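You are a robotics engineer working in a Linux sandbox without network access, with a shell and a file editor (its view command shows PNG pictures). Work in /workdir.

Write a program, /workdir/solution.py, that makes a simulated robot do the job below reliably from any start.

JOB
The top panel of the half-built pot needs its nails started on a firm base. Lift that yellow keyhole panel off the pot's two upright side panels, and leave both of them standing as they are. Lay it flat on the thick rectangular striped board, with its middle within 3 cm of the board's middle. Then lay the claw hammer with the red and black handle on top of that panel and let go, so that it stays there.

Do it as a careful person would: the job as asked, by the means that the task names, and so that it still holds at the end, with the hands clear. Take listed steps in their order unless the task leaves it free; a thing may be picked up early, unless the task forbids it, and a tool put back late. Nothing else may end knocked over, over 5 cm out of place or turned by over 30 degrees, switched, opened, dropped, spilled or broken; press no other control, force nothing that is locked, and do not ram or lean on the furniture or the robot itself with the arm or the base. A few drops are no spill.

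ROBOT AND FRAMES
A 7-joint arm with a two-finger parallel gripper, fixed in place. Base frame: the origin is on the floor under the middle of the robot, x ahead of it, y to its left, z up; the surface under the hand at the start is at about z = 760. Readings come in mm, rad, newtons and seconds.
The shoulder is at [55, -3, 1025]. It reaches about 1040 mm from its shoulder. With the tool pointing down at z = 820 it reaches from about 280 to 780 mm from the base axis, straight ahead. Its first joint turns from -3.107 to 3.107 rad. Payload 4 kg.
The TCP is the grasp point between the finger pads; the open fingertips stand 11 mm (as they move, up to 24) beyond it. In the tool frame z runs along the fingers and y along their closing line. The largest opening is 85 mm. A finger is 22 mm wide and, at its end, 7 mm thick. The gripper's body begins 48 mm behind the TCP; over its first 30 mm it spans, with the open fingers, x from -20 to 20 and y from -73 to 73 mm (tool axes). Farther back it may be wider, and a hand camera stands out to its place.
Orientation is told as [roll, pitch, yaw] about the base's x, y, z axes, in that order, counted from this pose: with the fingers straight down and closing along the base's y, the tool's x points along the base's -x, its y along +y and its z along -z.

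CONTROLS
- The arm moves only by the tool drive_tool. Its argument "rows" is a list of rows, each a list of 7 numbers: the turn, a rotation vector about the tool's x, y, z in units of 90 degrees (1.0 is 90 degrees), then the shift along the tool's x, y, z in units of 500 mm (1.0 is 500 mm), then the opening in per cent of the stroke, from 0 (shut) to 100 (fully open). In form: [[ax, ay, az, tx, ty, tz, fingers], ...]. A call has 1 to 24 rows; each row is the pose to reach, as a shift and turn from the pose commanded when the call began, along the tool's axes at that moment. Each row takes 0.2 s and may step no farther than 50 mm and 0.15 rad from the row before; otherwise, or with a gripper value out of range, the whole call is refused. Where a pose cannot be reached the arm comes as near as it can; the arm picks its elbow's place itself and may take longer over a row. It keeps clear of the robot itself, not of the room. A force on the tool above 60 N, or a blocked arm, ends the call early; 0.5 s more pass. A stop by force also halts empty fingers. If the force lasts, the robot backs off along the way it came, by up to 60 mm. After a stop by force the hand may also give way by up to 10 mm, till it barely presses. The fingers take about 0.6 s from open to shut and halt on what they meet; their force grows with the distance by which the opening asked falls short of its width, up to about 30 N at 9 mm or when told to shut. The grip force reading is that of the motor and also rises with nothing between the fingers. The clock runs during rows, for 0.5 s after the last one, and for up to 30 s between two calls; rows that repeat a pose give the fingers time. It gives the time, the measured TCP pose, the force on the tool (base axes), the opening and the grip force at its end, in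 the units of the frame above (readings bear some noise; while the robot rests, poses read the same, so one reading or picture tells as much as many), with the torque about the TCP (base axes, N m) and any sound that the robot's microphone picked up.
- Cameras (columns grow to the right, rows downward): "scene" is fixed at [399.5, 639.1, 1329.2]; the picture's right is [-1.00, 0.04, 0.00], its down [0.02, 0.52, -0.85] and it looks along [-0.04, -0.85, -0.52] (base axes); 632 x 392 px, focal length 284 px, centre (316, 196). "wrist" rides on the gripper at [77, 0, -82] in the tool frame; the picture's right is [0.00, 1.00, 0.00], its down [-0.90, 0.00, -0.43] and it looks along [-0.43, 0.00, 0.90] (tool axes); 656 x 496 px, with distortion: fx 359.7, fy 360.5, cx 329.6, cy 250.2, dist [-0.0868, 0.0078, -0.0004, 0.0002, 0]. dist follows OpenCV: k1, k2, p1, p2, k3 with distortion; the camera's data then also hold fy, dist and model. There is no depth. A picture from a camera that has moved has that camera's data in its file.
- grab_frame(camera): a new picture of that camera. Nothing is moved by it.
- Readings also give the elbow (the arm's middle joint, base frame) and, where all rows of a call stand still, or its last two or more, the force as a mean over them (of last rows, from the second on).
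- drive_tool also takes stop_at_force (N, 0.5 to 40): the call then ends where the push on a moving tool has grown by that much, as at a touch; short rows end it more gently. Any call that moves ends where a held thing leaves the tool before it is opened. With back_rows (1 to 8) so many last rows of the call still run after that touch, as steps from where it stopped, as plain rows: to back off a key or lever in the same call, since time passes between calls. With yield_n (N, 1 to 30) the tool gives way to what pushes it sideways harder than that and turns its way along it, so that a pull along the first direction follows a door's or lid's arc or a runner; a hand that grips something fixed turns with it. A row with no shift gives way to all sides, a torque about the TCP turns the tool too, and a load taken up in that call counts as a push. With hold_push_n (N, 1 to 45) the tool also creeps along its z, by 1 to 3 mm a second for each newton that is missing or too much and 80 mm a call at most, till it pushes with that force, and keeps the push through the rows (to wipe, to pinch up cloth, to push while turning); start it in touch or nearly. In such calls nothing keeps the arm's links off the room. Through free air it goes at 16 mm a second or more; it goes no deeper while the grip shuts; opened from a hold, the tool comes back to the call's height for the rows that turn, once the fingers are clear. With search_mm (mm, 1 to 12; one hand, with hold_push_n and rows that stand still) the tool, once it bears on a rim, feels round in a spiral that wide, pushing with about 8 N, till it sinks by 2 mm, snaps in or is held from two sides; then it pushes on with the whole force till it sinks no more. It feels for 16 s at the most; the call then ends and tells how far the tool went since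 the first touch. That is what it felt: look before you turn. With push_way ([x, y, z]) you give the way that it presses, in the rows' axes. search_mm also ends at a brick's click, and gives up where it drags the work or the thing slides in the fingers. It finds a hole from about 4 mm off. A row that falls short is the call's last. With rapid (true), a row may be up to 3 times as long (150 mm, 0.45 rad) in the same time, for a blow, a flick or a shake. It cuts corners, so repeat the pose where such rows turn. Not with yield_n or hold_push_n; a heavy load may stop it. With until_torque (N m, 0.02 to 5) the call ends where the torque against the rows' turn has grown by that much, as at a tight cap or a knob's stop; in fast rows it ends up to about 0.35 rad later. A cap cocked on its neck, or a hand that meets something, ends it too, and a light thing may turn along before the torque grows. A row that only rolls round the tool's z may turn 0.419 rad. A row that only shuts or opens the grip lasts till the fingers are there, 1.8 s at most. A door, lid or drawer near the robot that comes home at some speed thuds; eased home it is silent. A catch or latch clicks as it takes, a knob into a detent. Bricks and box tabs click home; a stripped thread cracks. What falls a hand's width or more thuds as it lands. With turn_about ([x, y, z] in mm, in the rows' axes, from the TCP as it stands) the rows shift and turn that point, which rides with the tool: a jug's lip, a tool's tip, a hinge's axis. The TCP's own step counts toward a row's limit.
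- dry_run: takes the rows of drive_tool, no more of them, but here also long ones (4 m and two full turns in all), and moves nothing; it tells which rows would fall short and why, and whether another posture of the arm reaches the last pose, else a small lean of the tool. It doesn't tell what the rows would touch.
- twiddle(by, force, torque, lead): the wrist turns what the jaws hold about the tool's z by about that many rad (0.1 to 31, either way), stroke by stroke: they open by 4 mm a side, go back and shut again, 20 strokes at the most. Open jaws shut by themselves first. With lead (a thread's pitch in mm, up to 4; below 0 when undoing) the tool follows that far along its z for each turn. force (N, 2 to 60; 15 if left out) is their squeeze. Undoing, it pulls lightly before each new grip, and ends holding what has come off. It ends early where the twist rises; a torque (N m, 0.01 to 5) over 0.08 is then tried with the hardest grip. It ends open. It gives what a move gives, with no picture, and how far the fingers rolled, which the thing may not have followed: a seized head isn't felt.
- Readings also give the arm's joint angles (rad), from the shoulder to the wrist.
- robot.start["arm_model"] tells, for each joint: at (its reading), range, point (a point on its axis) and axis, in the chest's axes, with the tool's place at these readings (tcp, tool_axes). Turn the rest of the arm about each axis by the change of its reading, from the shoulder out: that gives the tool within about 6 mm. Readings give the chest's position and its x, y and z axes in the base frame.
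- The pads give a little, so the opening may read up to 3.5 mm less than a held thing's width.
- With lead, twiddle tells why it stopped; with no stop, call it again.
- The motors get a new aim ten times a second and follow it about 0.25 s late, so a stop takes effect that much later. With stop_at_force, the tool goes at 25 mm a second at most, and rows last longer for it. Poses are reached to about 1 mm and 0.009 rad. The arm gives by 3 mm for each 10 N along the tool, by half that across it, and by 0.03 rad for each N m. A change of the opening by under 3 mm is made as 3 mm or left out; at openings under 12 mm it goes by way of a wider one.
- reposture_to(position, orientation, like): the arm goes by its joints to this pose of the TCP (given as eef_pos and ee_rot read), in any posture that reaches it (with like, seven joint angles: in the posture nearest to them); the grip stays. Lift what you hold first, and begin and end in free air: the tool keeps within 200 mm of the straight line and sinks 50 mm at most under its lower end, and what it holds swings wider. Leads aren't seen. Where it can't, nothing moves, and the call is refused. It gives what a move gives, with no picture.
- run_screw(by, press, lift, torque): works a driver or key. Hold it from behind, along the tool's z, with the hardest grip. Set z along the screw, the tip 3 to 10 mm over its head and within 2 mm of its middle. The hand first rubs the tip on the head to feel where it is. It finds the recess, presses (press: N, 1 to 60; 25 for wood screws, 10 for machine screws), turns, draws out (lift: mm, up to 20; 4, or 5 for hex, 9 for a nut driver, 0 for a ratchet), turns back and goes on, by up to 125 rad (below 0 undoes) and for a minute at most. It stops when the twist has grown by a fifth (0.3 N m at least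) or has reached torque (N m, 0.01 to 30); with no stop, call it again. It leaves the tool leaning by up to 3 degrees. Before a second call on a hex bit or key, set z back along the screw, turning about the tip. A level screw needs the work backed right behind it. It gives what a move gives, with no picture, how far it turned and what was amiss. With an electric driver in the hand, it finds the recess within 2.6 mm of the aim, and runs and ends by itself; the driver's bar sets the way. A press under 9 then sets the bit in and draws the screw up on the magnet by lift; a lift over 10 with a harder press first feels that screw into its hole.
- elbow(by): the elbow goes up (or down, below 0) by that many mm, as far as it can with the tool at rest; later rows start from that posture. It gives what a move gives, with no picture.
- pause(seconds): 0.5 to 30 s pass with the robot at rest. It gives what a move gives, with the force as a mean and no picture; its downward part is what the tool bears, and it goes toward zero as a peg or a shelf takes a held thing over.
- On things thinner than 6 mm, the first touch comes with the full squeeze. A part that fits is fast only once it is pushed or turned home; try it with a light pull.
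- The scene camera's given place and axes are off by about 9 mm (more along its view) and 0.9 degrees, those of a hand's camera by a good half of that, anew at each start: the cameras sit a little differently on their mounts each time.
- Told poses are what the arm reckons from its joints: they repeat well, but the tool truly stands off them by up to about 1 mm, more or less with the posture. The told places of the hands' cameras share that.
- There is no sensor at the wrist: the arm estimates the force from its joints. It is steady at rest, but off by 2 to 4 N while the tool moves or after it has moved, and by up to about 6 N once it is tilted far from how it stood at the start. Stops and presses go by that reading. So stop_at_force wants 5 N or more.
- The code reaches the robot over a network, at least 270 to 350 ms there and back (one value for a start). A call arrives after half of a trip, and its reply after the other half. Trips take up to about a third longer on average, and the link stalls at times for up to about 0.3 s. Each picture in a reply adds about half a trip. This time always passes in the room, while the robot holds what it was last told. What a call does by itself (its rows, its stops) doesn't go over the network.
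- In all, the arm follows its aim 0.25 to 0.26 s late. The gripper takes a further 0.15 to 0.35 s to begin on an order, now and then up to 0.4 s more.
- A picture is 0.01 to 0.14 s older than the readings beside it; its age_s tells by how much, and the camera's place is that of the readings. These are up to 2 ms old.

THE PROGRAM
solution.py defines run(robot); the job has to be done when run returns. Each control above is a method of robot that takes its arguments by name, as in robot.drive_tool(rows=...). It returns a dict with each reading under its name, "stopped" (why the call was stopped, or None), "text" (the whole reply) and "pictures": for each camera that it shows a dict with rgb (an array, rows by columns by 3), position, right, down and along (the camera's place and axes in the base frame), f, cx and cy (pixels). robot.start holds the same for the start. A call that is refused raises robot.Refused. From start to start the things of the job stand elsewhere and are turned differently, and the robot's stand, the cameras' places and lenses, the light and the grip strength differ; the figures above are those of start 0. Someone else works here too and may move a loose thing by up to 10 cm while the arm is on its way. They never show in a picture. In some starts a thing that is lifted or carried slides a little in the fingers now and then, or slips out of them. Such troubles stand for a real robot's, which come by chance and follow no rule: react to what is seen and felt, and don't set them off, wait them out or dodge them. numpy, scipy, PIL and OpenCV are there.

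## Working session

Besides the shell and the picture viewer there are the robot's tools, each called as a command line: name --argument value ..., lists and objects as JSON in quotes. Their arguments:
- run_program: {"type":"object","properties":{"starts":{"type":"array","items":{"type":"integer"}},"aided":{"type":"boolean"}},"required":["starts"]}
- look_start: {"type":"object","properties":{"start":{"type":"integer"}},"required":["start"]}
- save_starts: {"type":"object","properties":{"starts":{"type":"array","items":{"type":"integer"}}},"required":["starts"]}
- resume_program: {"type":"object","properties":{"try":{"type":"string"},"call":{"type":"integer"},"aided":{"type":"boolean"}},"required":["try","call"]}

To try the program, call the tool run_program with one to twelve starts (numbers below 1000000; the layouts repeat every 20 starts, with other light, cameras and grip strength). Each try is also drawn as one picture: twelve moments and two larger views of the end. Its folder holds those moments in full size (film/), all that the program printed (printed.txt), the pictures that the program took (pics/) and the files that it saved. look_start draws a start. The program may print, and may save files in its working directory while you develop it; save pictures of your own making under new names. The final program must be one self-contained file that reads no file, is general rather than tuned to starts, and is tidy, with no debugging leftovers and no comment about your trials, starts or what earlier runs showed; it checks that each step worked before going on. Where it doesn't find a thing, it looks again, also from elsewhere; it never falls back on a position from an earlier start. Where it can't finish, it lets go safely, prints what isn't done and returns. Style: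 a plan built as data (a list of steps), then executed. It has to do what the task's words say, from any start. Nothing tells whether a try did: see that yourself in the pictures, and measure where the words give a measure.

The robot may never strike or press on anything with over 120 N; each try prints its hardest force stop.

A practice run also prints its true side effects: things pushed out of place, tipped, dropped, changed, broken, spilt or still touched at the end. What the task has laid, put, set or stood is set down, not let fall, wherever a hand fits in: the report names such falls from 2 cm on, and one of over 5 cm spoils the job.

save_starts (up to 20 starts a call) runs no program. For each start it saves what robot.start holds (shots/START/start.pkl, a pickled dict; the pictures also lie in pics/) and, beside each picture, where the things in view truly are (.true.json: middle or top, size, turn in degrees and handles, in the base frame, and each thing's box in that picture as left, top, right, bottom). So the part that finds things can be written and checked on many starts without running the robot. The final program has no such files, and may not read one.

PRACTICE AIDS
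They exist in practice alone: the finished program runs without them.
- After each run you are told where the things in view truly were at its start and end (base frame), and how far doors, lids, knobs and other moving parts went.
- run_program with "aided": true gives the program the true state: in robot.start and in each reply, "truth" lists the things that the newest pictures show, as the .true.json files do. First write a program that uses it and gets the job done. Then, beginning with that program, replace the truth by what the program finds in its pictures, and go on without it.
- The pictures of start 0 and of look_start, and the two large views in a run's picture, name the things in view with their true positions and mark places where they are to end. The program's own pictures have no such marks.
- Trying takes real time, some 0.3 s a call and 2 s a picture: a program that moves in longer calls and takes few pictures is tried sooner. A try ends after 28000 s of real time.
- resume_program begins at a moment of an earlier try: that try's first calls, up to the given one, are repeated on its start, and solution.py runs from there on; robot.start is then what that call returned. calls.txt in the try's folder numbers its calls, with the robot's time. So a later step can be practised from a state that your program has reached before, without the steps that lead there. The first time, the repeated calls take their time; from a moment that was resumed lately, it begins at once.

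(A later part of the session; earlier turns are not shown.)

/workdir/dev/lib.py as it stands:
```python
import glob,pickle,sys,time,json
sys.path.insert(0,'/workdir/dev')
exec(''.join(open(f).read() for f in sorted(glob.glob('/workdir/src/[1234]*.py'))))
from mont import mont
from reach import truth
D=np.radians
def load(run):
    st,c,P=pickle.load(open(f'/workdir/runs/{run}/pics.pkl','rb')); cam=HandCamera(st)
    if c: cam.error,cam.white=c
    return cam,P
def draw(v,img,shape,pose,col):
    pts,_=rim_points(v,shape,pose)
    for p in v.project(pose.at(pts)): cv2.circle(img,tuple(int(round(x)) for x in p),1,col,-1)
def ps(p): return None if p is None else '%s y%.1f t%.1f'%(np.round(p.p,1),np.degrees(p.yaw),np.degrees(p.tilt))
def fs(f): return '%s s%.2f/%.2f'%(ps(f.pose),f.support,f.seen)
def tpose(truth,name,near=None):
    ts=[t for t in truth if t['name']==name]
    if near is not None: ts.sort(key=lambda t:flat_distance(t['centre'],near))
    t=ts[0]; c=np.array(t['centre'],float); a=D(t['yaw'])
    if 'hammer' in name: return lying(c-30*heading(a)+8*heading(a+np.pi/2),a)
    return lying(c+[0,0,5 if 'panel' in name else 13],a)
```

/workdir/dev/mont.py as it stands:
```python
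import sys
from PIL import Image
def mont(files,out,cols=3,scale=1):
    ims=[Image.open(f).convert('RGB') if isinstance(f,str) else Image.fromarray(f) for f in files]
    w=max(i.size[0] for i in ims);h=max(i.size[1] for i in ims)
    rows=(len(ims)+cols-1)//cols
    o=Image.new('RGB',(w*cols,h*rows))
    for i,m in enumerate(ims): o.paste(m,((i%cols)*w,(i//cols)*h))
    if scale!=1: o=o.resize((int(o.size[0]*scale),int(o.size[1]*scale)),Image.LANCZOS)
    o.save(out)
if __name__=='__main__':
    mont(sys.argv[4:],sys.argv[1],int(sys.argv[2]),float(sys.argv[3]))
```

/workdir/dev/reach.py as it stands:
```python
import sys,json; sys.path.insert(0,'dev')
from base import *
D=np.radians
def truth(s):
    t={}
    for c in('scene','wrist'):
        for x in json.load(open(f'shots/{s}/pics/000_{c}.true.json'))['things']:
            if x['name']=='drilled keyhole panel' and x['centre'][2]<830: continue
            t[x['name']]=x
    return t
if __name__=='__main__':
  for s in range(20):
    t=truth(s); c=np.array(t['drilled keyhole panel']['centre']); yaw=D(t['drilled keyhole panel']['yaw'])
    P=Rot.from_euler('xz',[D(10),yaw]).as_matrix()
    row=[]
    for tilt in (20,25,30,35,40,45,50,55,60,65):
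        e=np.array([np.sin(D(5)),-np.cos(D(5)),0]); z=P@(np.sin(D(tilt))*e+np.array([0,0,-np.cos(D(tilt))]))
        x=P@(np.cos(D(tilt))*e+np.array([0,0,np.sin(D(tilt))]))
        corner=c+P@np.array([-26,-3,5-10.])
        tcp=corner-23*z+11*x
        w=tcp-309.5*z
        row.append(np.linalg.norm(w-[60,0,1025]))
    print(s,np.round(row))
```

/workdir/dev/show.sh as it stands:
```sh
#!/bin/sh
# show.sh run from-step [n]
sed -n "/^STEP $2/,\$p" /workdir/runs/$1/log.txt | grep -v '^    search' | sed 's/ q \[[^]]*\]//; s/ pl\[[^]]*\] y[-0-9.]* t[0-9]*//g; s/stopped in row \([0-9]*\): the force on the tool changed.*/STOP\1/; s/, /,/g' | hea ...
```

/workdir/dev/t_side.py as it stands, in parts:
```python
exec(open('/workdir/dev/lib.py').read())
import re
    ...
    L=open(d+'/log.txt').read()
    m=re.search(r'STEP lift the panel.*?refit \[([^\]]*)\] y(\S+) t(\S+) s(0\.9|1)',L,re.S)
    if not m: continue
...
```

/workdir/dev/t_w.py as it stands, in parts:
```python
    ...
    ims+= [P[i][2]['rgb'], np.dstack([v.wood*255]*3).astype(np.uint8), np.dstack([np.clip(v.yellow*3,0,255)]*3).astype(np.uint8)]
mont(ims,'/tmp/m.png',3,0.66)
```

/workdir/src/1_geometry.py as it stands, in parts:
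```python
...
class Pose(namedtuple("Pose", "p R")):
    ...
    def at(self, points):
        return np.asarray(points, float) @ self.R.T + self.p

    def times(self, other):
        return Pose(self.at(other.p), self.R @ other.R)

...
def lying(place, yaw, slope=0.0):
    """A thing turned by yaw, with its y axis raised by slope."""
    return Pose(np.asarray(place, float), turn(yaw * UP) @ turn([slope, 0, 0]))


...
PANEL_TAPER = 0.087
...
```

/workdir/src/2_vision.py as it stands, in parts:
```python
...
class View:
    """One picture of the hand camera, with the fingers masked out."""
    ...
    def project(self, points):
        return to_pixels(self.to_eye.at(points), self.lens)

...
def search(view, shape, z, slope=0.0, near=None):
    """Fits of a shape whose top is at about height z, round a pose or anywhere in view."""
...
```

run_program --starts '[0,5,6,7,12,13,14,15,16,17,18,19]' --aided true

```text
start 0: the program ran to its end; ended at 210 s after 85 calls; force stops 0; side effects: none; picture: runs/014_start0/film.png
truly, at the start (base frame, mm): drilled keyhole panel middle [812.0, -177.0, 836.0], turned 38.0 degrees; scrap board middle [468.0, 134.0, 772.0], turned -94.0 degrees; claw hammer middle [593.0, -238.0, 773.0], turned -123.0 degrees; plain panel middle [841.0, -146.0, 798.0], turned 123.0 degrees; plain panel middle [776.0, -197.0, 798.0], turned 133.0 degrees; drill trigger middle [399.0, -479.0, 785.0], slid to -0.0 (shut 0.0, open 8.0); electric drill middle [410.0, -472.0, 784.0], turned -8.0 degrees
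truly, at the end (base frame, mm): drilled keyhole panel middle [468.0, 134.0, 790.0], turned 86.0 degrees; scrap board middle [468.0, 134.0, 772.0], turned -94.0 degrees; claw hammer middle [480.0, 127.0, 807.0], turned -5.0 degrees; plain panel middle [841.0, -146.0, 798.0], turned 123.0 degrees; plain panel middle [776.0, -197.0, 798.0], turned 133.0 degrees; clear tub middle [748.0, -328.0, 789.0], turned -121.0 degrees; nail middle [722.0, -291.0, 763.0], turned -3.0 degrees; nail middle [762.0, -299.0, 763.0], turned -32.0 degrees; nail middle [700.0, -315.0, 763.0], turned -15.0 degrees; nail middle [781.0, -321.0, 763.0], turned -13.0 degrees; nail middle [788.0, -320.0, 763.0], turned -55.0 degrees; nail middle [697.0, -323.0, 763.0], turned -22.0 degrees; nail middle [691.0, -329.0, 763.0], turned -28.0 degrees; nail middle [750.0, -340.0, 763.0], turned -50.0 degrees; rubber mat middle [828.0, 6.0, 761.0], turned -90.0 degrees; nail middle [725.0, -347.0, 763.0], turned -34.0 degrees
truly, parts that move: drill trigger slides from 0 (shut) to 8 (open) mm: -0 at the start, -0 to -0 on the way, -0 at the end; drill chuck turns from 0 (shut) to 360 (open) degrees: -0 at the start, -0 to -0 on the way, -0 at the end; pliers handle turns from 0 (shut) to 30 (open) degrees: 0 at the start, 0 to 0 on the way, 0 at the end
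fault 0 ('board', 0.5)
Done: the panel lies on the board, the hammer on the panel, and the side panels stand.

start 5: the program ran to its end; ended at 202 s after 85 calls; force stops 0; side effects: none; picture: runs/014_start5/film.png
truly, at the start (base frame, mm): drilled keyhole panel middle [812.0, -177.0, 836.0], turned 38.0 degrees; scrap board middle [448.0, 100.0, 772.0], turned 104.0 degrees; claw hammer middle [593.0, -238.0, 773.0], turned -123.0 degrees; plain panel middle [841.0, -146.0, 798.0], turned 123.0 degrees; plain panel middle [776.0, -197.0, 798.0], turned 133.0 degrees; drill trigger middle [399.0, -479.0, 785.0], slid to -0.0 (shut 0.0, open 8.0); electric drill middle [410.0, -472.0, 784.0], turned -8.0 degrees; drill chuck middle [500.0, -544.0, 791.0], turned to -0.0 degrees (shut 0.0, open 360.0)
truly, at the end (base frame, mm): drilled keyhole panel middle [448.0, 98.0, 790.0], turned 105.0 degrees; scrap board middle [448.0, 100.0, 772.0], turned 104.0 degrees; claw hammer middle [463.0, 95.0, 807.0], turned 14.0 degrees; plain panel middle [841.0, -146.0, 798.0], turned 123.0 degrees; plain panel middle [776.0, -197.0, 798.0], turned 133.0 degrees; clear tub middle [748.0, -328.0, 789.0], turned -121.0 degrees; nail middle [722.0, -291.0, 763.0], turned -3.0 degrees; nail middle [762.0, -299.0, 763.0], turned -32.0 degrees; nail middle [700.0, -315.0, 763.0], turned -15.0 degrees; nail middle [781.0, -321.0, 763.0], turned -13.0 degrees; nail middle [788.0, -320.0, 763.0], turned -55.0 degrees; nail middle [697.0, -323.0, 763.0], turned -22.0 degrees; nail middle [691.0, -329.0, 763.0], turned -28.0 degrees; nail middle [750.0, -340.0, 763.0], turned -50.0 degrees; nail middle [725.0, -347.0, 763.0], turned -34.0 degrees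; rubber mat middle [828.0, 6.0, 761.0], turned -90.0 degrees
truly, parts that move: drill trigger slides from 0 (shut) to 8 (open) mm: -0 at the start, -0 to -0 on the way, -0 at the end; drill chuck turns from 0 (shut) to 360 (open) degrees: -0 at the start, -0 to -0 on the way, -0 at the end; pliers handle turns from 0 (shut) to 30 (open) degrees: 0 at the start, 0 to 0 on the way, 0 at the end; tool drawer slides from 0 (shut) to 300 (open) mm: 0 at the start, 0 to 0 on the way, 0 at the end
fault 5 ('both', -1.5)
Done: the panel lies on the board, the hammer on the panel, and the side panels stand.

start 6: the program ran to its end; ended at 208 s after 87 calls; force stops 0; side effects: none; picture: runs/014_start6/film.png
truly, at the start (base frame, mm): drilled keyhole panel middle [862.0, -227.0, 836.0], turned 38.0 degrees; scrap board middle [598.0, -106.0, 772.0], turned 91.0 degrees; claw hammer middle [643.0, -288.0, 773.0], turned -123.0 degrees; plain panel middle [891.0, -196.0, 798.0], turned 123.0 degrees; plain panel middle [826.0, -247.0, 798.0], turned 133.0 degrees; drill trigger middle [449.0, -529.0, 785.0], slid to -0.0 (shut 0.0, open 8.0); electric drill middle [460.0, -522.0, 784.0], turned -8.0 degrees; drill chuck middle [550.0, -594.0, 791.0], turned to -0.0 degrees (shut 0.0, open 360.0)
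truly, at the end (base frame, mm): drilled keyhole panel middle [601.0, -106.0, 790.0], turned 91.0 degrees; scrap board middle [598.0, -106.0, 772.0], turned 91.0 degrees; claw hammer middle [615.0, -115.0, 807.0], turned 0.0 degrees; plain panel middle [891.0, -196.0, 798.0], turned 123.0 degrees; plain panel middle [826.0, -247.0, 798.0], turned 133.0 degrees; nail middle [772.0, -341.0, 763.0], turned -3.0 degrees; clear tub middle [798.0, -378.0, 789.0], turned -121.0 degrees; nail middle [812.0, -349.0, 763.0], turned -32.0 degrees; nail middle [750.0, -365.0, 763.0], turned -15.0 degrees; nail middle [747.0, -373.0, 763.0], turned -22.0 degrees; nail middle [741.0, -379.0, 763.0], turned -28.0 degrees; nail middle [831.0, -371.0, 763.0], turned -13.0 degrees; nail middle [838.0, -370.0, 763.0], turned -55.0 degrees; nail middle [800.0, -390.0, 763.0], turned -50.0 degrees; rubber mat middle [878.0, -44.0, 761.0], turned -90.0 degrees; nail middle [775.0, -397.0, 763.0], turned -34.0 degrees
truly, parts that move: drill trigger slides from 0 (shut) to 8 (open) mm: -0 at the start, -0 to -0 on the way, -0 at the end; drill chuck turns from 0 (shut) to 360 (open) degrees: -0 at the start, -0 to -0 on the way, -0 at the end; pliers handle turns from 0 (shut) to 30 (open) degrees: 0 at the start, 0 to 0 on the way, 0 at the end
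fault 6 ('both', 2.5)
Done: the panel lies on the board, the hammer on the panel, and the side panels stand.

start 7: the program ran to its end; ended at 308 s after 128 calls; force stops 0; side effects: side panel was pushed out of place; side panel was to be left alone; picture: runs/014_start7/film.png
truly, at the start (base frame, mm): drilled keyhole panel middle [862.0, -277.0, 836.0], turned 38.0 degrees; scrap board middle [568.0, 45.0, 772.0], turned 72.0 degrees; claw hammer middle [643.0, -338.0, 773.0], turned -123.0 degrees; plain panel middle [891.0, -246.0, 798.0], turned 123.0 degrees; plain panel middle [826.0, -297.0, 798.0], turned 133.0 degrees; wooden pot middle [622.0, 203.0, 841.0], turned -88.0 degrees
truly, at the end (base frame, mm): drilled keyhole panel middle [568.0, 44.0, 790.0], turned 73.0 degrees; scrap board middle [568.0, 45.0, 772.0], turned 72.0 degrees; claw hammer middle [576.0, 34.0, 807.0], turned -19.0 degrees; plain panel middle [891.0, -246.0, 798.0], turned 123.0 degrees; plain panel middle [798.0, -340.0, 768.0], turned 57.0 degrees; rubber mat middle [878.0, -94.0, 761.0], turned -90.0 degrees; drilled keyhole panel middle [871.0, 11.0, 799.0], turned -118.0 degrees; drilled keyhole panel middle [893.0, 37.0, 793.0], turned -109.0 degrees; drilled keyhole panel middle [914.0, 39.0, 783.0], turned -111.0 degrees; drilled keyhole panel middle [895.0, 83.0, 781.0], turned -77.0 degrees; clear tub middle [796.0, -434.0, 789.0], turned -121.0 degrees; nail middle [748.0, -419.0, 763.0], turned -101.0 degrees; nail middle [746.0, -426.0, 763.0], turned -110.0 degrees; drilled keyhole panel middle [893.0, 106.0, 768.0], turned -74.0 degrees; nail middle [739.0, -434.0, 763.0], turned 54.0 degrees; nail middle [798.0, -443.0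, 763.0], turned -135.0 degrees
truly, parts that move: drill trigger slides from 0 (shut) to 8 (open) mm: -0 at the start, -0 to -0 on the way, -0 at the end; drill chuck turns from 0 (shut) to 360 (open) degrees: -0 at the start, -0 to -0 on the way, -0 at the end
fault 7 ('pdrop', 0.3)
lay the panel on the board: it slipped out of the fingers
check the side panels: the side panels do not both stand where they stood
check the side panels: the side panels do not both stand where they stood
check the side panels: the side panels do not both stand where they stood
check the side panels: the side panels do not both stand where they stood
Not done: check the side panels

start 12: the program ran to its end; ended at 240 s after 93 calls; force stops 0; side effects: none; picture: runs/014_start12/film.png
truly, at the start (base frame, mm): drilled keyhole panel middle [379.0, -841.0, 836.0], turned -7.0 degrees; scrap board middle [280.0, -440.0, 772.0], turned -60.0 degrees; claw hammer middle [180.0, -729.0, 773.0], turned -168.0 degrees; plain panel middle [421.0, -839.0, 798.0], turned 78.0 degrees; plain panel middle [339.0, -829.0, 798.0], turned 88.0 degrees; drill trigger middle [-127.0, -762.0, 785.0], slid to -0.0 (shut 0.0, open 8.0); electric drill middle [-114.0, -765.0, 784.0], turned -53.0 degrees
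truly, at the end (base frame, mm): drilled keyhole panel middle [279.0, -440.0, 790.0], turned 120.0 degrees; scrap board middle [280.0, -440.0, 772.0], turned -60.0 degrees; claw hammer middle [292.0, -441.0, 807.0], turned 29.0 degrees; plain panel middle [421.0, -839.0, 798.0], turned 78.0 degrees; plain panel middle [339.0, -829.0, 798.0], turned 88.0 degrees; nail middle [234.0, -858.0, 763.0], turned -48.0 degrees; rubber mat middle [519.0, -722.0, 761.0], turned -135.0 degrees; clear tub middle [226.0, -902.0, 789.0], turned -166.0 degrees; nail middle [202.0, -859.0, 763.0], turned -60.0 degrees; nail middle [257.0, -891.0, 763.0], turned -77.0 degrees; nail middle [194.0, -863.0, 763.0], turned -67.0 degrees; nail middle [185.0, -863.0, 763.0], turned -73.0 degrees; drilled keyhole panel middle [588.0, -643.0, 799.0], turned -163.0 degrees; nail middle [254.0, -921.0, 763.0], turned -58.0 degrees; nail middle [260.0, -925.0, 763.0], turned -100.0 degrees; nail middle [219.0, -912.0, 763.0], turned -95.0 degrees
truly, parts that move: drill trigger slides from 0 (shut) to 8 (open) mm: -0 at the start, -0 to -0 on the way, -0 at the end; drill chuck turns from 0 (shut) to 360 (open) degrees: -0 at the start, -0 to -0 on the way, -0 at the end; tool drawer slides from 0 (shut) to 300 (open) mm: 0 at the start, 0 to 0 on the way, 0 at the end
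fault 12 ('board', -2.0)
Done: the panel lies on the board, the hammer on the panel, and the side panels stand.

start 13: the program ran to its end; ended at 195 s after 85 calls; force stops 0; side effects: none; picture: runs/014_start13/film.png
truly, at the start (base frame, mm): drilled keyhole panel middle [812.0, 273.0, 836.0], turned 38.0 degrees; scrap board middle [533.0, 449.0, 772.0], turned 153.0 degrees; claw hammer middle [593.0, 212.0, 773.0], turned -123.0 degrees; plain panel middle [841.0, 304.0, 798.0], turned 123.0 degrees; plain panel middle [776.0, 253.0, 798.0], turned 133.0 degrees
truly, at the end (base frame, mm): drilled keyhole panel middle [533.0, 451.0, 790.0], turned 153.0 degrees; scrap board middle [533.0, 449.0, 772.0], turned 153.0 degrees; claw hammer middle [523.0, 448.0, 807.0], turned -118.0 degrees; plain panel middle [841.0, 304.0, 798.0], turned 123.0 degrees; plain panel middle [776.0, 253.0, 798.0], turned 133.0 degrees; clear tub middle [748.0, 122.0, 789.0], turned -121.0 degrees; nail middle [722.0, 159.0, 763.0], turned -3.0 degrees; nail middle [762.0, 152.0, 763.0], turned -32.0 degrees; nail middle [700.0, 135.0, 763.0], turned -15.0 degrees; nail middle [697.0, 127.0, 763.0], turned -22.0 degrees; nail middle [781.0, 129.0, 763.0], turned -13.0 degrees; nail middle [788.0, 130.0, 763.0], turned -55.0 degrees; nail middle [692.0, 121.0, 763.0], turned -28.0 degrees; nail middle [750.0, 110.0, 763.0], turned -50.0 degrees; nail middle [725.0, 103.0, 763.0], turned -34.0 degrees; nail middle [768.0, 89.0, 763.0], turned -20.0 degrees
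truly, parts that move: drill trigger slides from 0 (shut) to 8 (open) mm: -0 at the start, -0 to -0 on the way, -0 at the end; tool drawer slides from 0 (shut) to 300 (open) mm: 0 at the start, 0 to 0 on the way, 0 at the end; drill chuck turns from 0 (shut) to 360 (open) degrees: -0 at the start, -0 to -0 on the way, -0 at the end; nail drawer slides from 0 (shut) to 300 (open) mm: 0 at the start, 0 to 0 on the way, 0 at the end
fault 13 ('board', 1.6)
Done: the panel lies on the board, the hammer on the panel, and the side panels stand.

start 14: the program ran to its end; ended at 198 s after 83 calls; force stops 0; side effects: side panel was pushed out of place; side panel was to be left alone; picture: runs/014_start14/film.png
truly, at the start (base frame, mm): drilled keyhole panel middle [812.0, -327.0, 836.0], turned 38.0 degrees; scrap board middle [468.0, -35.0, 772.0], turned -91.0 degrees; claw hammer middle [593.0, -388.0, 773.0], turned -123.0 degrees; plain panel middle [841.0, -296.0, 798.0], turned 123.0 degrees; plain panel middle [776.0, -347.0, 798.0], turned 133.0 degrees; wooden pot middle [572.0, 153.0, 841.0], turned -88.0 degrees; drilled keyhole panel middle [821.0, -39.0, 799.0], turned -118.0 degrees; rubber mat middle [828.0, -144.0, 761.0], turned -90.0 degrees; wooden pot middle [673.0, 168.0, 842.0], turned -89.0 degrees; clear tub middle [748.0, -478.0, 789.0], turned -121.0 degrees; drilled keyhole panel middle [843.0, -12.0, 793.0], turned -109.0 degrees
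truly, at the end (base frame, mm): drilled keyhole panel middle [470.0, -36.0, 790.0], turned 104.0 degrees; scrap board middle [468.0, -35.0, 772.0], turned -91.0 degrees; claw hammer middle [485.0, -42.0, 807.0], turned 13.0 degrees; plain panel middle [876.0, -274.0, 768.0], turned -152.0 degrees; plain panel middle [776.0, -347.0, 798.0], turned 133.0 degrees; nail middle [722.0, -441.0, 763.0], turned -3.0 degrees; clear tub middle [748.0, -478.0, 789.0], turned -121.0 degrees; nail middle [762.0, -449.0, 763.0], turned -32.0 degrees; nail middle [700.0, -465.0, 763.0], turned -15.0 degrees; rubber mat middle [828.0, -144.0, 761.0], turned -90.0 degrees; nail middle [697.0, -473.0, 763.0], turned -22.0 degrees; nail middle [691.0, -479.0, 763.0], turned -28.0 degrees; nail middle [781.0, -471.0, 763.0], turned -13.0 degrees; nail middle [788.0, -470.0, 763.0], turned -55.0 degrees; nail middle [750.0, -490.0, 763.0], turned -50.0 degrees; nail middle [725.0, -497.0, 763.0], turned -34.0 degrees
truly, parts that move: drill trigger slides from 0 (shut) to 8 (open) mm: -0 at the start, -0 to -0 on the way, -0 at the end; drill chuck turns from 0 (shut) to 360 (open) degrees: -0 at the start, -0 to -0 on the way, -0 at the end
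fault 14 ('knock', (1, 1))
Done: the panel lies on the board, the hammer on the panel, and the side panels stand.

start 15: the program ran to its end; ended at 267 s after 102 calls; force stops 0; side effects: side panel was pushed out of place; side panel was to be left alone; picture: runs/014_start15/film.png
truly, at the start (base frame, mm): drilled keyhole panel middle [812.0, -177.0, 836.0], turned 38.0 degrees; scrap board middle [540.0, 22.0, 772.0], turned 27.0 degrees; claw hammer middle [593.0, -238.0, 773.0], turned -123.0 degrees; plain panel middle [841.0, -146.0, 798.0], turned 123.0 degrees; plain panel middle [776.0, -197.0, 798.0], turned 133.0 degrees; drill trigger middle [399.0, -479.0, 785.0], slid to -0.0 (shut 0.0, open 8.0); electric drill middle [410.0, -472.0, 784.0], turned -8.0 degrees; drill chuck middle [500.0, -544.0, 791.0], turned to -0.0 degrees (shut 0.0, open 360.0)
truly, at the end (base frame, mm): drilled keyhole panel middle [541.0, 22.0, 790.0], turned -153.0 degrees; scrap board middle [540.0, 22.0, 772.0], turned 27.0 degrees; claw hammer middle [539.0, 35.0, 807.0], turned 117.0 degrees; plain panel middle [841.0, -146.0, 798.0], turned 123.0 degrees; plain panel middle [806.0, -169.0, 768.0], turned -142.0 degrees; clear tub middle [748.0, -328.0, 789.0], turned -121.0 degrees; nail jug middle [772.0, -496.0, 822.0], turned 11.0 degrees
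truly, parts that move: drill trigger slides from 0 (shut) to 8 (open) mm: -0 at the start, -0 to -0 on the way, -0 at the end; drill chuck turns from 0 (shut) to 360 (open) degrees: -0 at the start, -0 to -0 on the way, -0 at the end; pliers handle turns from 0 (shut) to 30 (open) degrees: 0 at the start, 0 to 0 on the way, 0 at the end
fault 15 ('knock', (-1, 1))
Done: the panel lies on the board, the hammer on the panel, and the side panels stand.

start 16: the program ran to its end; ended at 289 s after 113 calls; force stops 0; side effects: none; picture: runs/014_start16/film.png
truly, at the start (base frame, mm): drilled keyhole panel middle [862.0, -77.0, 836.0], turned 38.0 degrees; scrap board middle [599.0, 107.0, 772.0], turned -162.0 degrees; claw hammer middle [643.0, -138.0, 773.0], turned -123.0 degrees; plain panel middle [891.0, -46.0, 798.0], turned 123.0 degrees; plain panel middle [826.0, -97.0, 798.0], turned 133.0 degrees; wooden pot middle [622.0, 403.0, 841.0], turned -88.0 degrees; wooden pot middle [723.0, 418.0, 842.0], turned -89.0 degrees; wooden pot middle [714.0, 522.0, 841.0], turned -88.0 degrees
truly, at the end (base frame, mm): drilled keyhole panel middle [599.0, 107.0, 790.0], turned -162.0 degrees; scrap board middle [599.0, 106.0, 772.0], turned -162.0 degrees; claw hammer middle [600.0, 118.0, 807.0], turned 108.0 degrees; plain panel middle [891.0, -46.0, 798.0], turned 123.0 degrees; plain panel middle [826.0, -97.0, 798.0], turned 133.0 degrees; clear tub middle [798.0, -228.0, 789.0], turned -121.0 degrees; nail middle [772.0, -191.0, 763.0], turned -3.0 degrees; nail middle [812.0, -198.0, 763.0], turned -32.0 degrees; nail middle [750.0, -215.0, 763.0], turned -15.0 degrees; nail middle [747.0, -223.0, 763.0], turned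 -22.0 degrees; nail middle [742.0, -229.0, 763.0], turned -28.0 degrees; nail middle [831.0, -221.0, 763.0], turned -13.0 degrees; nail middle [838.0, -220.0, 763.0], turned -55.0 degrees; nail middle [800.0, -240.0, 763.0], turned -50.0 degrees; nail middle [775.0, -247.0, 763.0], turned -34.0 degrees; nail middle [818.0, -261.0, 763.0], turned -20.0 degrees
truly, parts that move: drill trigger slides from 0 (shut) to 8 (open) mm: -0 at the start, -0 to -0 on the way, -0 at the end; drill chuck turns from 0 (shut) to 360 (open) degrees: -0 at the start, -0 to -0 on the way, -0 at the end
fault 16 ('hedge', 1)
lay the hammer on the panel: it slipped out of the fingers
Done: the panel lies on the board, the hammer on the panel, and the side panels stand.

start 17: the program ran to its end; ended at 234 s after 96 calls; force stops 0; side effects: none; picture: runs/014_start17/film.png
truly, at the start (base frame, mm): drilled keyhole panel middle [862.0, -277.0, 836.0], turned 38.0 degrees; scrap board middle [578.0, -27.0, 772.0], turned 80.0 degrees; claw hammer middle [643.0, -338.0, 773.0], turned -123.0 degrees; plain panel middle [891.0, -246.0, 798.0], turned 123.0 degrees; plain panel middle [826.0, -297.0, 798.0], turned 133.0 degrees
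truly, at the end (base frame, mm): drilled keyhole panel middle [583.0, -20.0, 790.0], turned 75.0 degrees; scrap board middle [579.0, -25.0, 772.0], turned 80.0 degrees; claw hammer middle [594.0, -31.0, 807.0], turned -17.0 degrees; plain panel middle [891.0, -246.0, 798.0], turned 123.0 degrees; plain panel middle [826.0, -297.0, 798.0], turned 133.0 degrees; nail middle [772.0, -391.0, 763.0], turned -3.0 degrees; clear tub middle [798.0, -428.0, 789.0], turned -121.0 degrees; nail middle [812.0, -399.0, 763.0], turned -32.0 degrees; nail middle [750.0, -415.0, 763.0], turned -15.0 degrees; nail middle [747.0, -423.0, 763.0], turned -22.0 degrees; nail middle [741.0, -429.0, 763.0], turned -28.0 degrees; nail middle [831.0, -421.0, 763.0], turned -13.0 degrees; nail middle [838.0, -420.0, 763.0], turned -55.0 degrees; rubber mat middle [878.0, -94.0, 761.0], turned -90.0 degrees; nail middle [800.0, -440.0, 763.0], turned -50.0 degrees; nail middle [775.0, -447.0, 763.0], turned -34.0 degrees
truly, parts that move: tool drawer slides from 0 (shut) to 300 (open) mm: 0 at the start, 0 to 0 on the way, 0 at the end; drill trigger slides from 0 (shut) to 8 (open) mm: -0 at the start, -0 to -0 on the way, -0 at the end
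fault 17 ('hedge', -1)
lay the hammer on the panel: it slipped out of the fingers
Done: the panel lies on the board, the hammer on the panel, and the side panels stand.

start 18: the program ran to its end; ended at 410 s after 148 calls; force stops 0; side effects: claw hammer was let fall 5 cm into its place; picture: runs/014_start18/film.png
truly, at the start (base frame, mm): drilled keyhole panel middle [862.0, -177.0, 836.0], turned 38.0 degrees; scrap board middle [560.0, 51.0, 772.0], turned 11.0 degrees; claw hammer middle [643.0, -238.0, 773.0], turned -123.0 degrees; plain panel middle [891.0, -146.0, 798.0], turned 123.0 degrees; plain panel middle [826.0, -197.0, 798.0], turned 133.0 degrees; wooden pot middle [622.0, 303.0, 841.0], turned -88.0 degrees; wooden pot middle [723.0, 318.0, 842.0], turned -89.0 degrees; wooden pot middle [714.0, 422.0, 841.0], turned -88.0 degrees; wooden pot middle [860.0, 314.0, 841.0], turned -86.0 degrees
truly, at the end (base frame, mm): drilled keyhole panel middle [560.0, 50.0, 790.0], turned -169.0 degrees; scrap board middle [560.0, 50.0, 772.0], turned 11.0 degrees; claw hammer middle [611.0, 94.0, 798.0], turned -118.0 degrees; plain panel middle [891.0, -146.0, 798.0], turned 123.0 degrees; plain panel middle [826.0, -197.0, 798.0], turned 133.0 degrees; wooden pot middle [622.0, 303.0, 841.0], turned -88.0 degrees; wooden pot middle [723.0, 318.0, 842.0], turned -89.0 degrees; drilled keyhole panel middle [871.0, 111.0, 799.0], turned -118.0 degrees; wooden pot middle [860.0, 314.0, 841.0], turned -86.0 degrees; drilled keyhole panel middle [893.0, 138.0, 793.0], turned -109.0 degrees; wooden pot middle [714.0, 422.0, 841.0], turned -88.0 degrees; drilled keyhole panel middle [895.0, 183.0, 781.0], turned -77.0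 degrees; drilled keyhole panel middle [893.0, 206.0, 768.0], turned -74.0 degrees; drilled keyhole panel middle [914.0, 139.0, 783.0], turned -111.0 degrees; rubber mat middle [878.0, 6.0, 761.0], turned -90.0 degrees; wooden pot middle [837.0, 431.0, 842.0], turned -85.0 degrees
truly, parts that move: drill trigger slides from 0 (shut) to 8 (open) mm: -0 at the start, -0 to -0 on the way, -0 at the end
fault 18 ('hedge', 1)
lay the hammer on the panel: it slipped out of the fingers
lift the hammer: the fingers shut to 0 mm, not on the hammer
lift the hammer: the fingers shut to 0 mm, not on the hammer
lift the hammer: the fingers shut to 0 mm, not on the hammer
lift the hammer: the fingers shut to 0 mm, not on the hammer
Not done: lift the hammer, lay the hammer on the panel, check the pile, check the side panels

start 19: the program ran to its end; ended at 218 s after 92 calls; force stops 0; side effects: none; picture: runs/014_start19/film.png
truly, at the start (base frame, mm): drilled keyhole panel middle [626.0, -593.0, 836.0], turned -7.0 degrees; scrap board middle [651.0, -198.0, 772.0], turned 36.0 degrees; claw hammer middle [427.0, -481.0, 773.0], turned -168.0 degrees; plain panel middle [668.0, -592.0, 798.0], turned 78.0 degrees; plain panel middle [586.0, -581.0, 798.0], turned 88.0 degrees
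truly, at the end (base frame, mm): drilled keyhole panel middle [651.0, -198.0, 790.0], turned 37.0 degrees; scrap board middle [651.0, -198.0, 772.0], turned 36.0 degrees; claw hammer middle [650.0, -211.0, 807.0], turned -55.0 degrees; plain panel middle [668.0, -592.0, 798.0], turned 78.0 degrees; plain panel middle [586.0, -582.0, 798.0], turned 88.0 degrees; clear tub middle [474.0, -655.0, 789.0], turned -166.0 degrees; nail middle [505.0, -644.0, 763.0], turned -77.0 degrees; nail middle [449.0, -611.0, 763.0], turned -60.0 degrees; nail middle [442.0, -616.0, 763.0], turned -67.0 degrees; nail middle [433.0, -616.0, 763.0], turned -73.0 degrees; nail middle [502.0, -673.0, 763.0], turned -58.0 degrees; nail middle [508.0, -678.0, 763.0], turned -100.0 degrees; nail middle [467.0, -664.0, 763.0], turned -95.0 degrees; nail middle [445.0, -652.0, 763.0], turned -79.0 degrees; nail middle [465.0, -692.0, 763.0], turned -65.0 degrees; rubber mat middle [767.0, -475.0, 761.0], turned -135.0 degrees
truly, parts that move: tool drawer slides from 0 (shut) to 300 (open) mm: 0 at the start, 0 to 0 on the way, 0 at the end; drill trigger slides from 0 (shut) to 8 (open) mm: -0 at the start, -0 to -0 on the way, -0 at the end
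fault 19 ('pdrop', 0.72)
lay the panel on the board: it slipped out of the fingers
Done: the panel lies on the board, the hammer on the panel, and the side panels stand.
```

```bash
cd /workdir && grep -H "sides" runs/014*/log.txt | sed 's/runs.//; s/.log.txt//' ; dev/show.sh 014_start18 "lay the hammer" 42 | cut -c1-150; python - <<'E'
exec(open('/workdir/dev/lib.py').read())
import re
ims=[]
for run,k in (('014_start0',-1),('014_start14',-1),('014_start15',-1),('014_start15',-3),('014_start7',-1),('014_start16',-1)):
    cam,P=load(run); L=open(f'runs/{run}/log.txt').read()
    m=re.search(r'STEP lift the panel.*?refit \[([^\]]*)\] y(\S+) t(\S+) s(0\.9|1)',L,re.S)
    pot=lying([float(x) for x in m[1].split()],D(float(m[2])),D(float(m[3])))
    v=View(P[k][2],cam,P[k][1]); img=P[k][2]['rgb'].copy()
    for s in(-1,1):
        for o,c in((0,(255,0,0)),(-14,(0,255,0)),(14,(0,255,0))):
            for p in v.project(pot.times(lying([s*41+o,0,-10],-s*PANEL_TAPER)).at([(0,y,0) for y in range(-55,56,10)])): cv2.circle(img,tuple(int(round(x)) for x in p),1,c,-1)
    cv2.putText(img,f'{run[4:]} #{k}',(5,20),0,0.6,(255,255,255),2); ims.append(img)
cam,P=load('014_start18')
for k in (-1,-2,-4): ims.append(P[k][2]['rgb'].copy())
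mont(ims,'/tmp/m.png',3,0.7)
E
```

```text
014_start0:    sides True 0.00/1.00/0.00 0.05/1.00/0.00
014_start12:    sides True 0.00/1.00/0.00 0.95/1.00/0.00
014_start13:    sides True 0.00/0.76/0.00 0.01/1.00/0.00
014_start14:    sides True 0.00/1.00/0.00 0.00/1.00/0.92
014_start15:    sides False 0.00/0.00/0.98 0.74/1.00/0.00
014_start15:    sides True 0.00/1.00/0.93 1.00/1.00/0.00
014_start16:    sides True 0.00/1.00/0.00 0.99/1.00/0.00
014_start17:    sides True 0.00/1.00/0.00 0.92/1.00/0.00
014_start19:    sides True 0.00/1.00/0.00 1.00/1.00/0.00
014_start5:    sides True 0.00/1.00/0.00 0.15/1.00/0.00
014_start6:    sides True 0.00/1.00/0.00 0.95/1.00/0.00
014_start7:    sides False 0.65/0.00/0.00 0.99/1.00/0.00
014_start7:    sides False 0.00/0.00/0.00 1.00/0.84/0.00
014_start7:    sides False 0.95/0.67/0.00 0.00/1.00/0.00
014_start7:    sides False 0.65/0.00/0.00 0.99/1.00/0.00
014_start7:    sides False 0.00/0.00/0.00 1.00/0.88/0.00
014_start7:    sides False 0.95/0.66/0.00 0.00/1.00/0.00
014_start7:    sides False 0.65/0.00/0.00 0.99/1.00/0.00
014_start7:    sides False 0.00/0.00/0.00 1.00/0.85/0.00
014_start7:    sides False 0.95/0.68/0.00 0.00/1.00/0.00
014_start7:    sides False 0.64/0.00/0.00 1.00/1.00/0.00
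014_start7:    sides False 0.00/0.00/0.00 1.00/0.83/0.00
014_start7:    sides False 0.95/0.67/0.00 0.00/1.00/0.00
STEP lay the hammer on the panel
  #73 drive n5 t187  [622.9,138.5,905.1] [0.   0.   0.98] F [0.4,-0.9,0.0] M [0.1,-0.02,0.06] w 0.0  
SETBACK lay the hammer on the panel Setback('it slipped out of the fingers')
  #74 drive n3 t189  [622.8,138.5,904.8] [0.   0.   0.98] F [0.2,-1.3,0.1] M [0.15,-0.06,0.06] w 10.9  
  #75 drive n8 t191  [622.3,138.6,940.1] [0.   0.   0.98] F [0.5,0.1,-0.3] M [0.03,0.07,-0.07] w 10.9  
  #76 drive n3 t193  [621.8,138.8,980.5] [0.   0.   0.98] F [0.0,0.2,-0.9] M [-0.09,0.02,0.0] w 10.9  
STEP find the hammer
  #77 drive n3 t195  [622.0,138.8,980.4] [0.   0.   0.98] F [-0.3,0.0,-0.9] M [-0.07,-0.03,0.01] w 85.3  
  #78 drive n24 t201  [564.3,114.8,1005.7] [0.   0.27 3.1 ] F [1.0,-1.2,0.3] M [0.12,0.11,-0.11] w 85.3  
  #79 drive n15 t205  [539.9,105.2,1017.4] [ 0.    0.3  -2.93] F [-0.1,0.3,-0.5] M [-0.04,-0.03,-0.08] w 85.3  
  #80 pic17 dr[560,51,790] y-169.0 t0 sc[560,51,772] y11.0 t0 cl[611,94,798] y-119.0 t20 dr[895,183,781] y-77.0 t10 dr[893,206,768] y-74.0 t0
    spot_hammer [630.9 118.6 798. ] y-115.8 t0.0
STEP lift the hammer
  #81 drive n3 t207  [539.9,105.2,1017.3] [ 0.    0.3  -2.93] F [-0.3,0.5,-0.4] M [-0.05,-0.07,-0.1] w 42.1  
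  #82 drive n24 t213  [612.6,125.0,989.4] [-0.    0.02  1.27] F [-0.6,-0.3,-0.3] M [-0.08,-0.11,0.01] w 42.1  
  #83 drive n13 t216  [636.6,131.1,980.0] [ 0.   -0.    1.13] F [-1.4,-1.2,0.2] M [0.05,-0.15,0.13] w 42.1  
  #84 drive n24 t222 10.0 [638.0,131.3,861.7] [ 0.   -0.    1.12] F [-0.2,-1.2,1.3] M [0.09,-0.07,-0.09] w 42.1  
  #85 drive n3 t224 10.0 [637.7,131.5,846.5] [ 0.   -0.    1.12] F [-0.3,-0.7,0.8] M [-0.05,-0.03,0.05] w 42.1  
  #86 drive n24 t230 6.0 [636.9,131.7,815.8] [ 0.   -0.    1.12] F [-0.5,-0.2,0.0] M [-0.04,-0.19,0.02] w 42.1  
  #87 drive n23 t233 6.0 [637.4,131.6,807.0] [ 0.   -0.    1.12] F [0.3,0.2,1.6] M [-0.1,0.04,0.02] w 42.1 STOP11
  #88 drive n2 t234  [637.6,131.5,811.6] [ 0.   -0.    1.12] F [-0.2,-0.8,0.3] M [0.06,-0.07,-0.05] w 42.1  
  #89 drive n3 t236  [637.6,131.5,811.5] [ 0.   -0.    1.12] F [-0.4,-0.6,0.3] M [0.02,-0.08,-0.06] w 32.0  
  #90 drive n8 t238 8.0 [641.7,140.0,811.3] [ 0.   -0.    1.12] F [-1.1,-0.8,0.6] M [0.07,-0.28,-0.09] w 32.0  
  #91 drive n3 t240  [642.1,141.0,814.4] [-0.   -0.    1.12] F [0.2,0.9,4.6] M [-0.13,0.06,-0.05] w 0.0  
SETBACK lift the hammer Setback('the fingers shut to 0 mm,not on the hammer')
  #92 drive n3 t242  [642.1,141.0,814.5] [ 0.   -0.    1.12] F [0.1,0.0,-0.1] M [-0.11,-0.02,-0.04] w 10.9  
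  #93 drive n8 t245  [641.4,140.3,846.2] [ 0.   -0.    1.12] F [0.1,-1.0,-1.1] M [0.02,-0.03,0.02] w 10.9  
  #94 drive n10 t248  [641.6,140.6,980.0] [ 0.   -0.    1.12] F [-0.6,-0.9,0.5] M [0.08,-0.01,-0.07] w 10.9  
STEP find the hammer
  #95 drive n3 t250  [641.6,140.6,980.0] [ 0.   -0.    1.12] F [-0.3,-0.9,0.5] M [0.09,0.03,-0.05] w 85.3  
  #96 drive n24 t256  [579.6,114.2,1018.6] [ 0.    0.28 -3.08] F [0.5,-0.9,0.0] M [0.09,0.09,-0.16] w 85.3  
  #97 drive n13 t259  [560.0,105.5,1030.9] [ 0.    0.3  -2.94] F [0.0,-0.5,0.2] M [-0.07,-0.02,-0.11] w 85.3  
  #98 pic18 dr[560,51,790] y-169.0 t0 sc[560,51,772] y11.0 t0 cl[611,94,798] y-119.0 t20 dr[895,183,781] y-77.0 t10 dr[893,206,768] y-74.0 t0
    spot_hammer [631.5 118.8 798. ] y-116.6 t0.0
STEP lift the hammer
  #99 drive n3 t262  [560.0,105.5,1030.8] [ 0.    0.3  -2.94] F [-0.3,-0.6,0.1] M [-0.06,-0.07,-0.1] w 42.4  
  #100 drive n24 t268  [618.1,125.2,993.0] [-0.    0.02  1.25] F [-0.4,-0.1,-0.2] M [-0.03,-0.13,-0.04] w 42.4  
  #101 drive n13 t271  [637.6,131.3,980.6] [ 0.   -0.    1.11] F [0.5,0.1,-0.3] M [-0.02,-0.12,-0.01] w 42.4  
  #102 drive n24 t277 10.0 [638.1,131.1,861.4] [-0.    0.    1.11] F [0.1,0.2,0.4] M [-0.06,0.01,0.06] w 42.4  
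  #103 drive n3 t278 10.0 [638.3,131.1,846.5] [-0.    0.    1.11] F [0.0,-0.4,0.5] M [0.07,-0.16,0.0] w 42.4  
  #104 drive n24 t284 6.0 [637.6,131.1,815.8] [-0.    0.    1.11] F [0.7,-1.1,0.9] M [0.27,0.06,0.06] w 42.4  
  #105 drive n23 t287 6.0 [638.6,131.3,806.9] [-0.    0.    1.11] F [-0.9,0.8,1.9] M [-0.19,-0.1,0.14] w 42.4 STOP11
```

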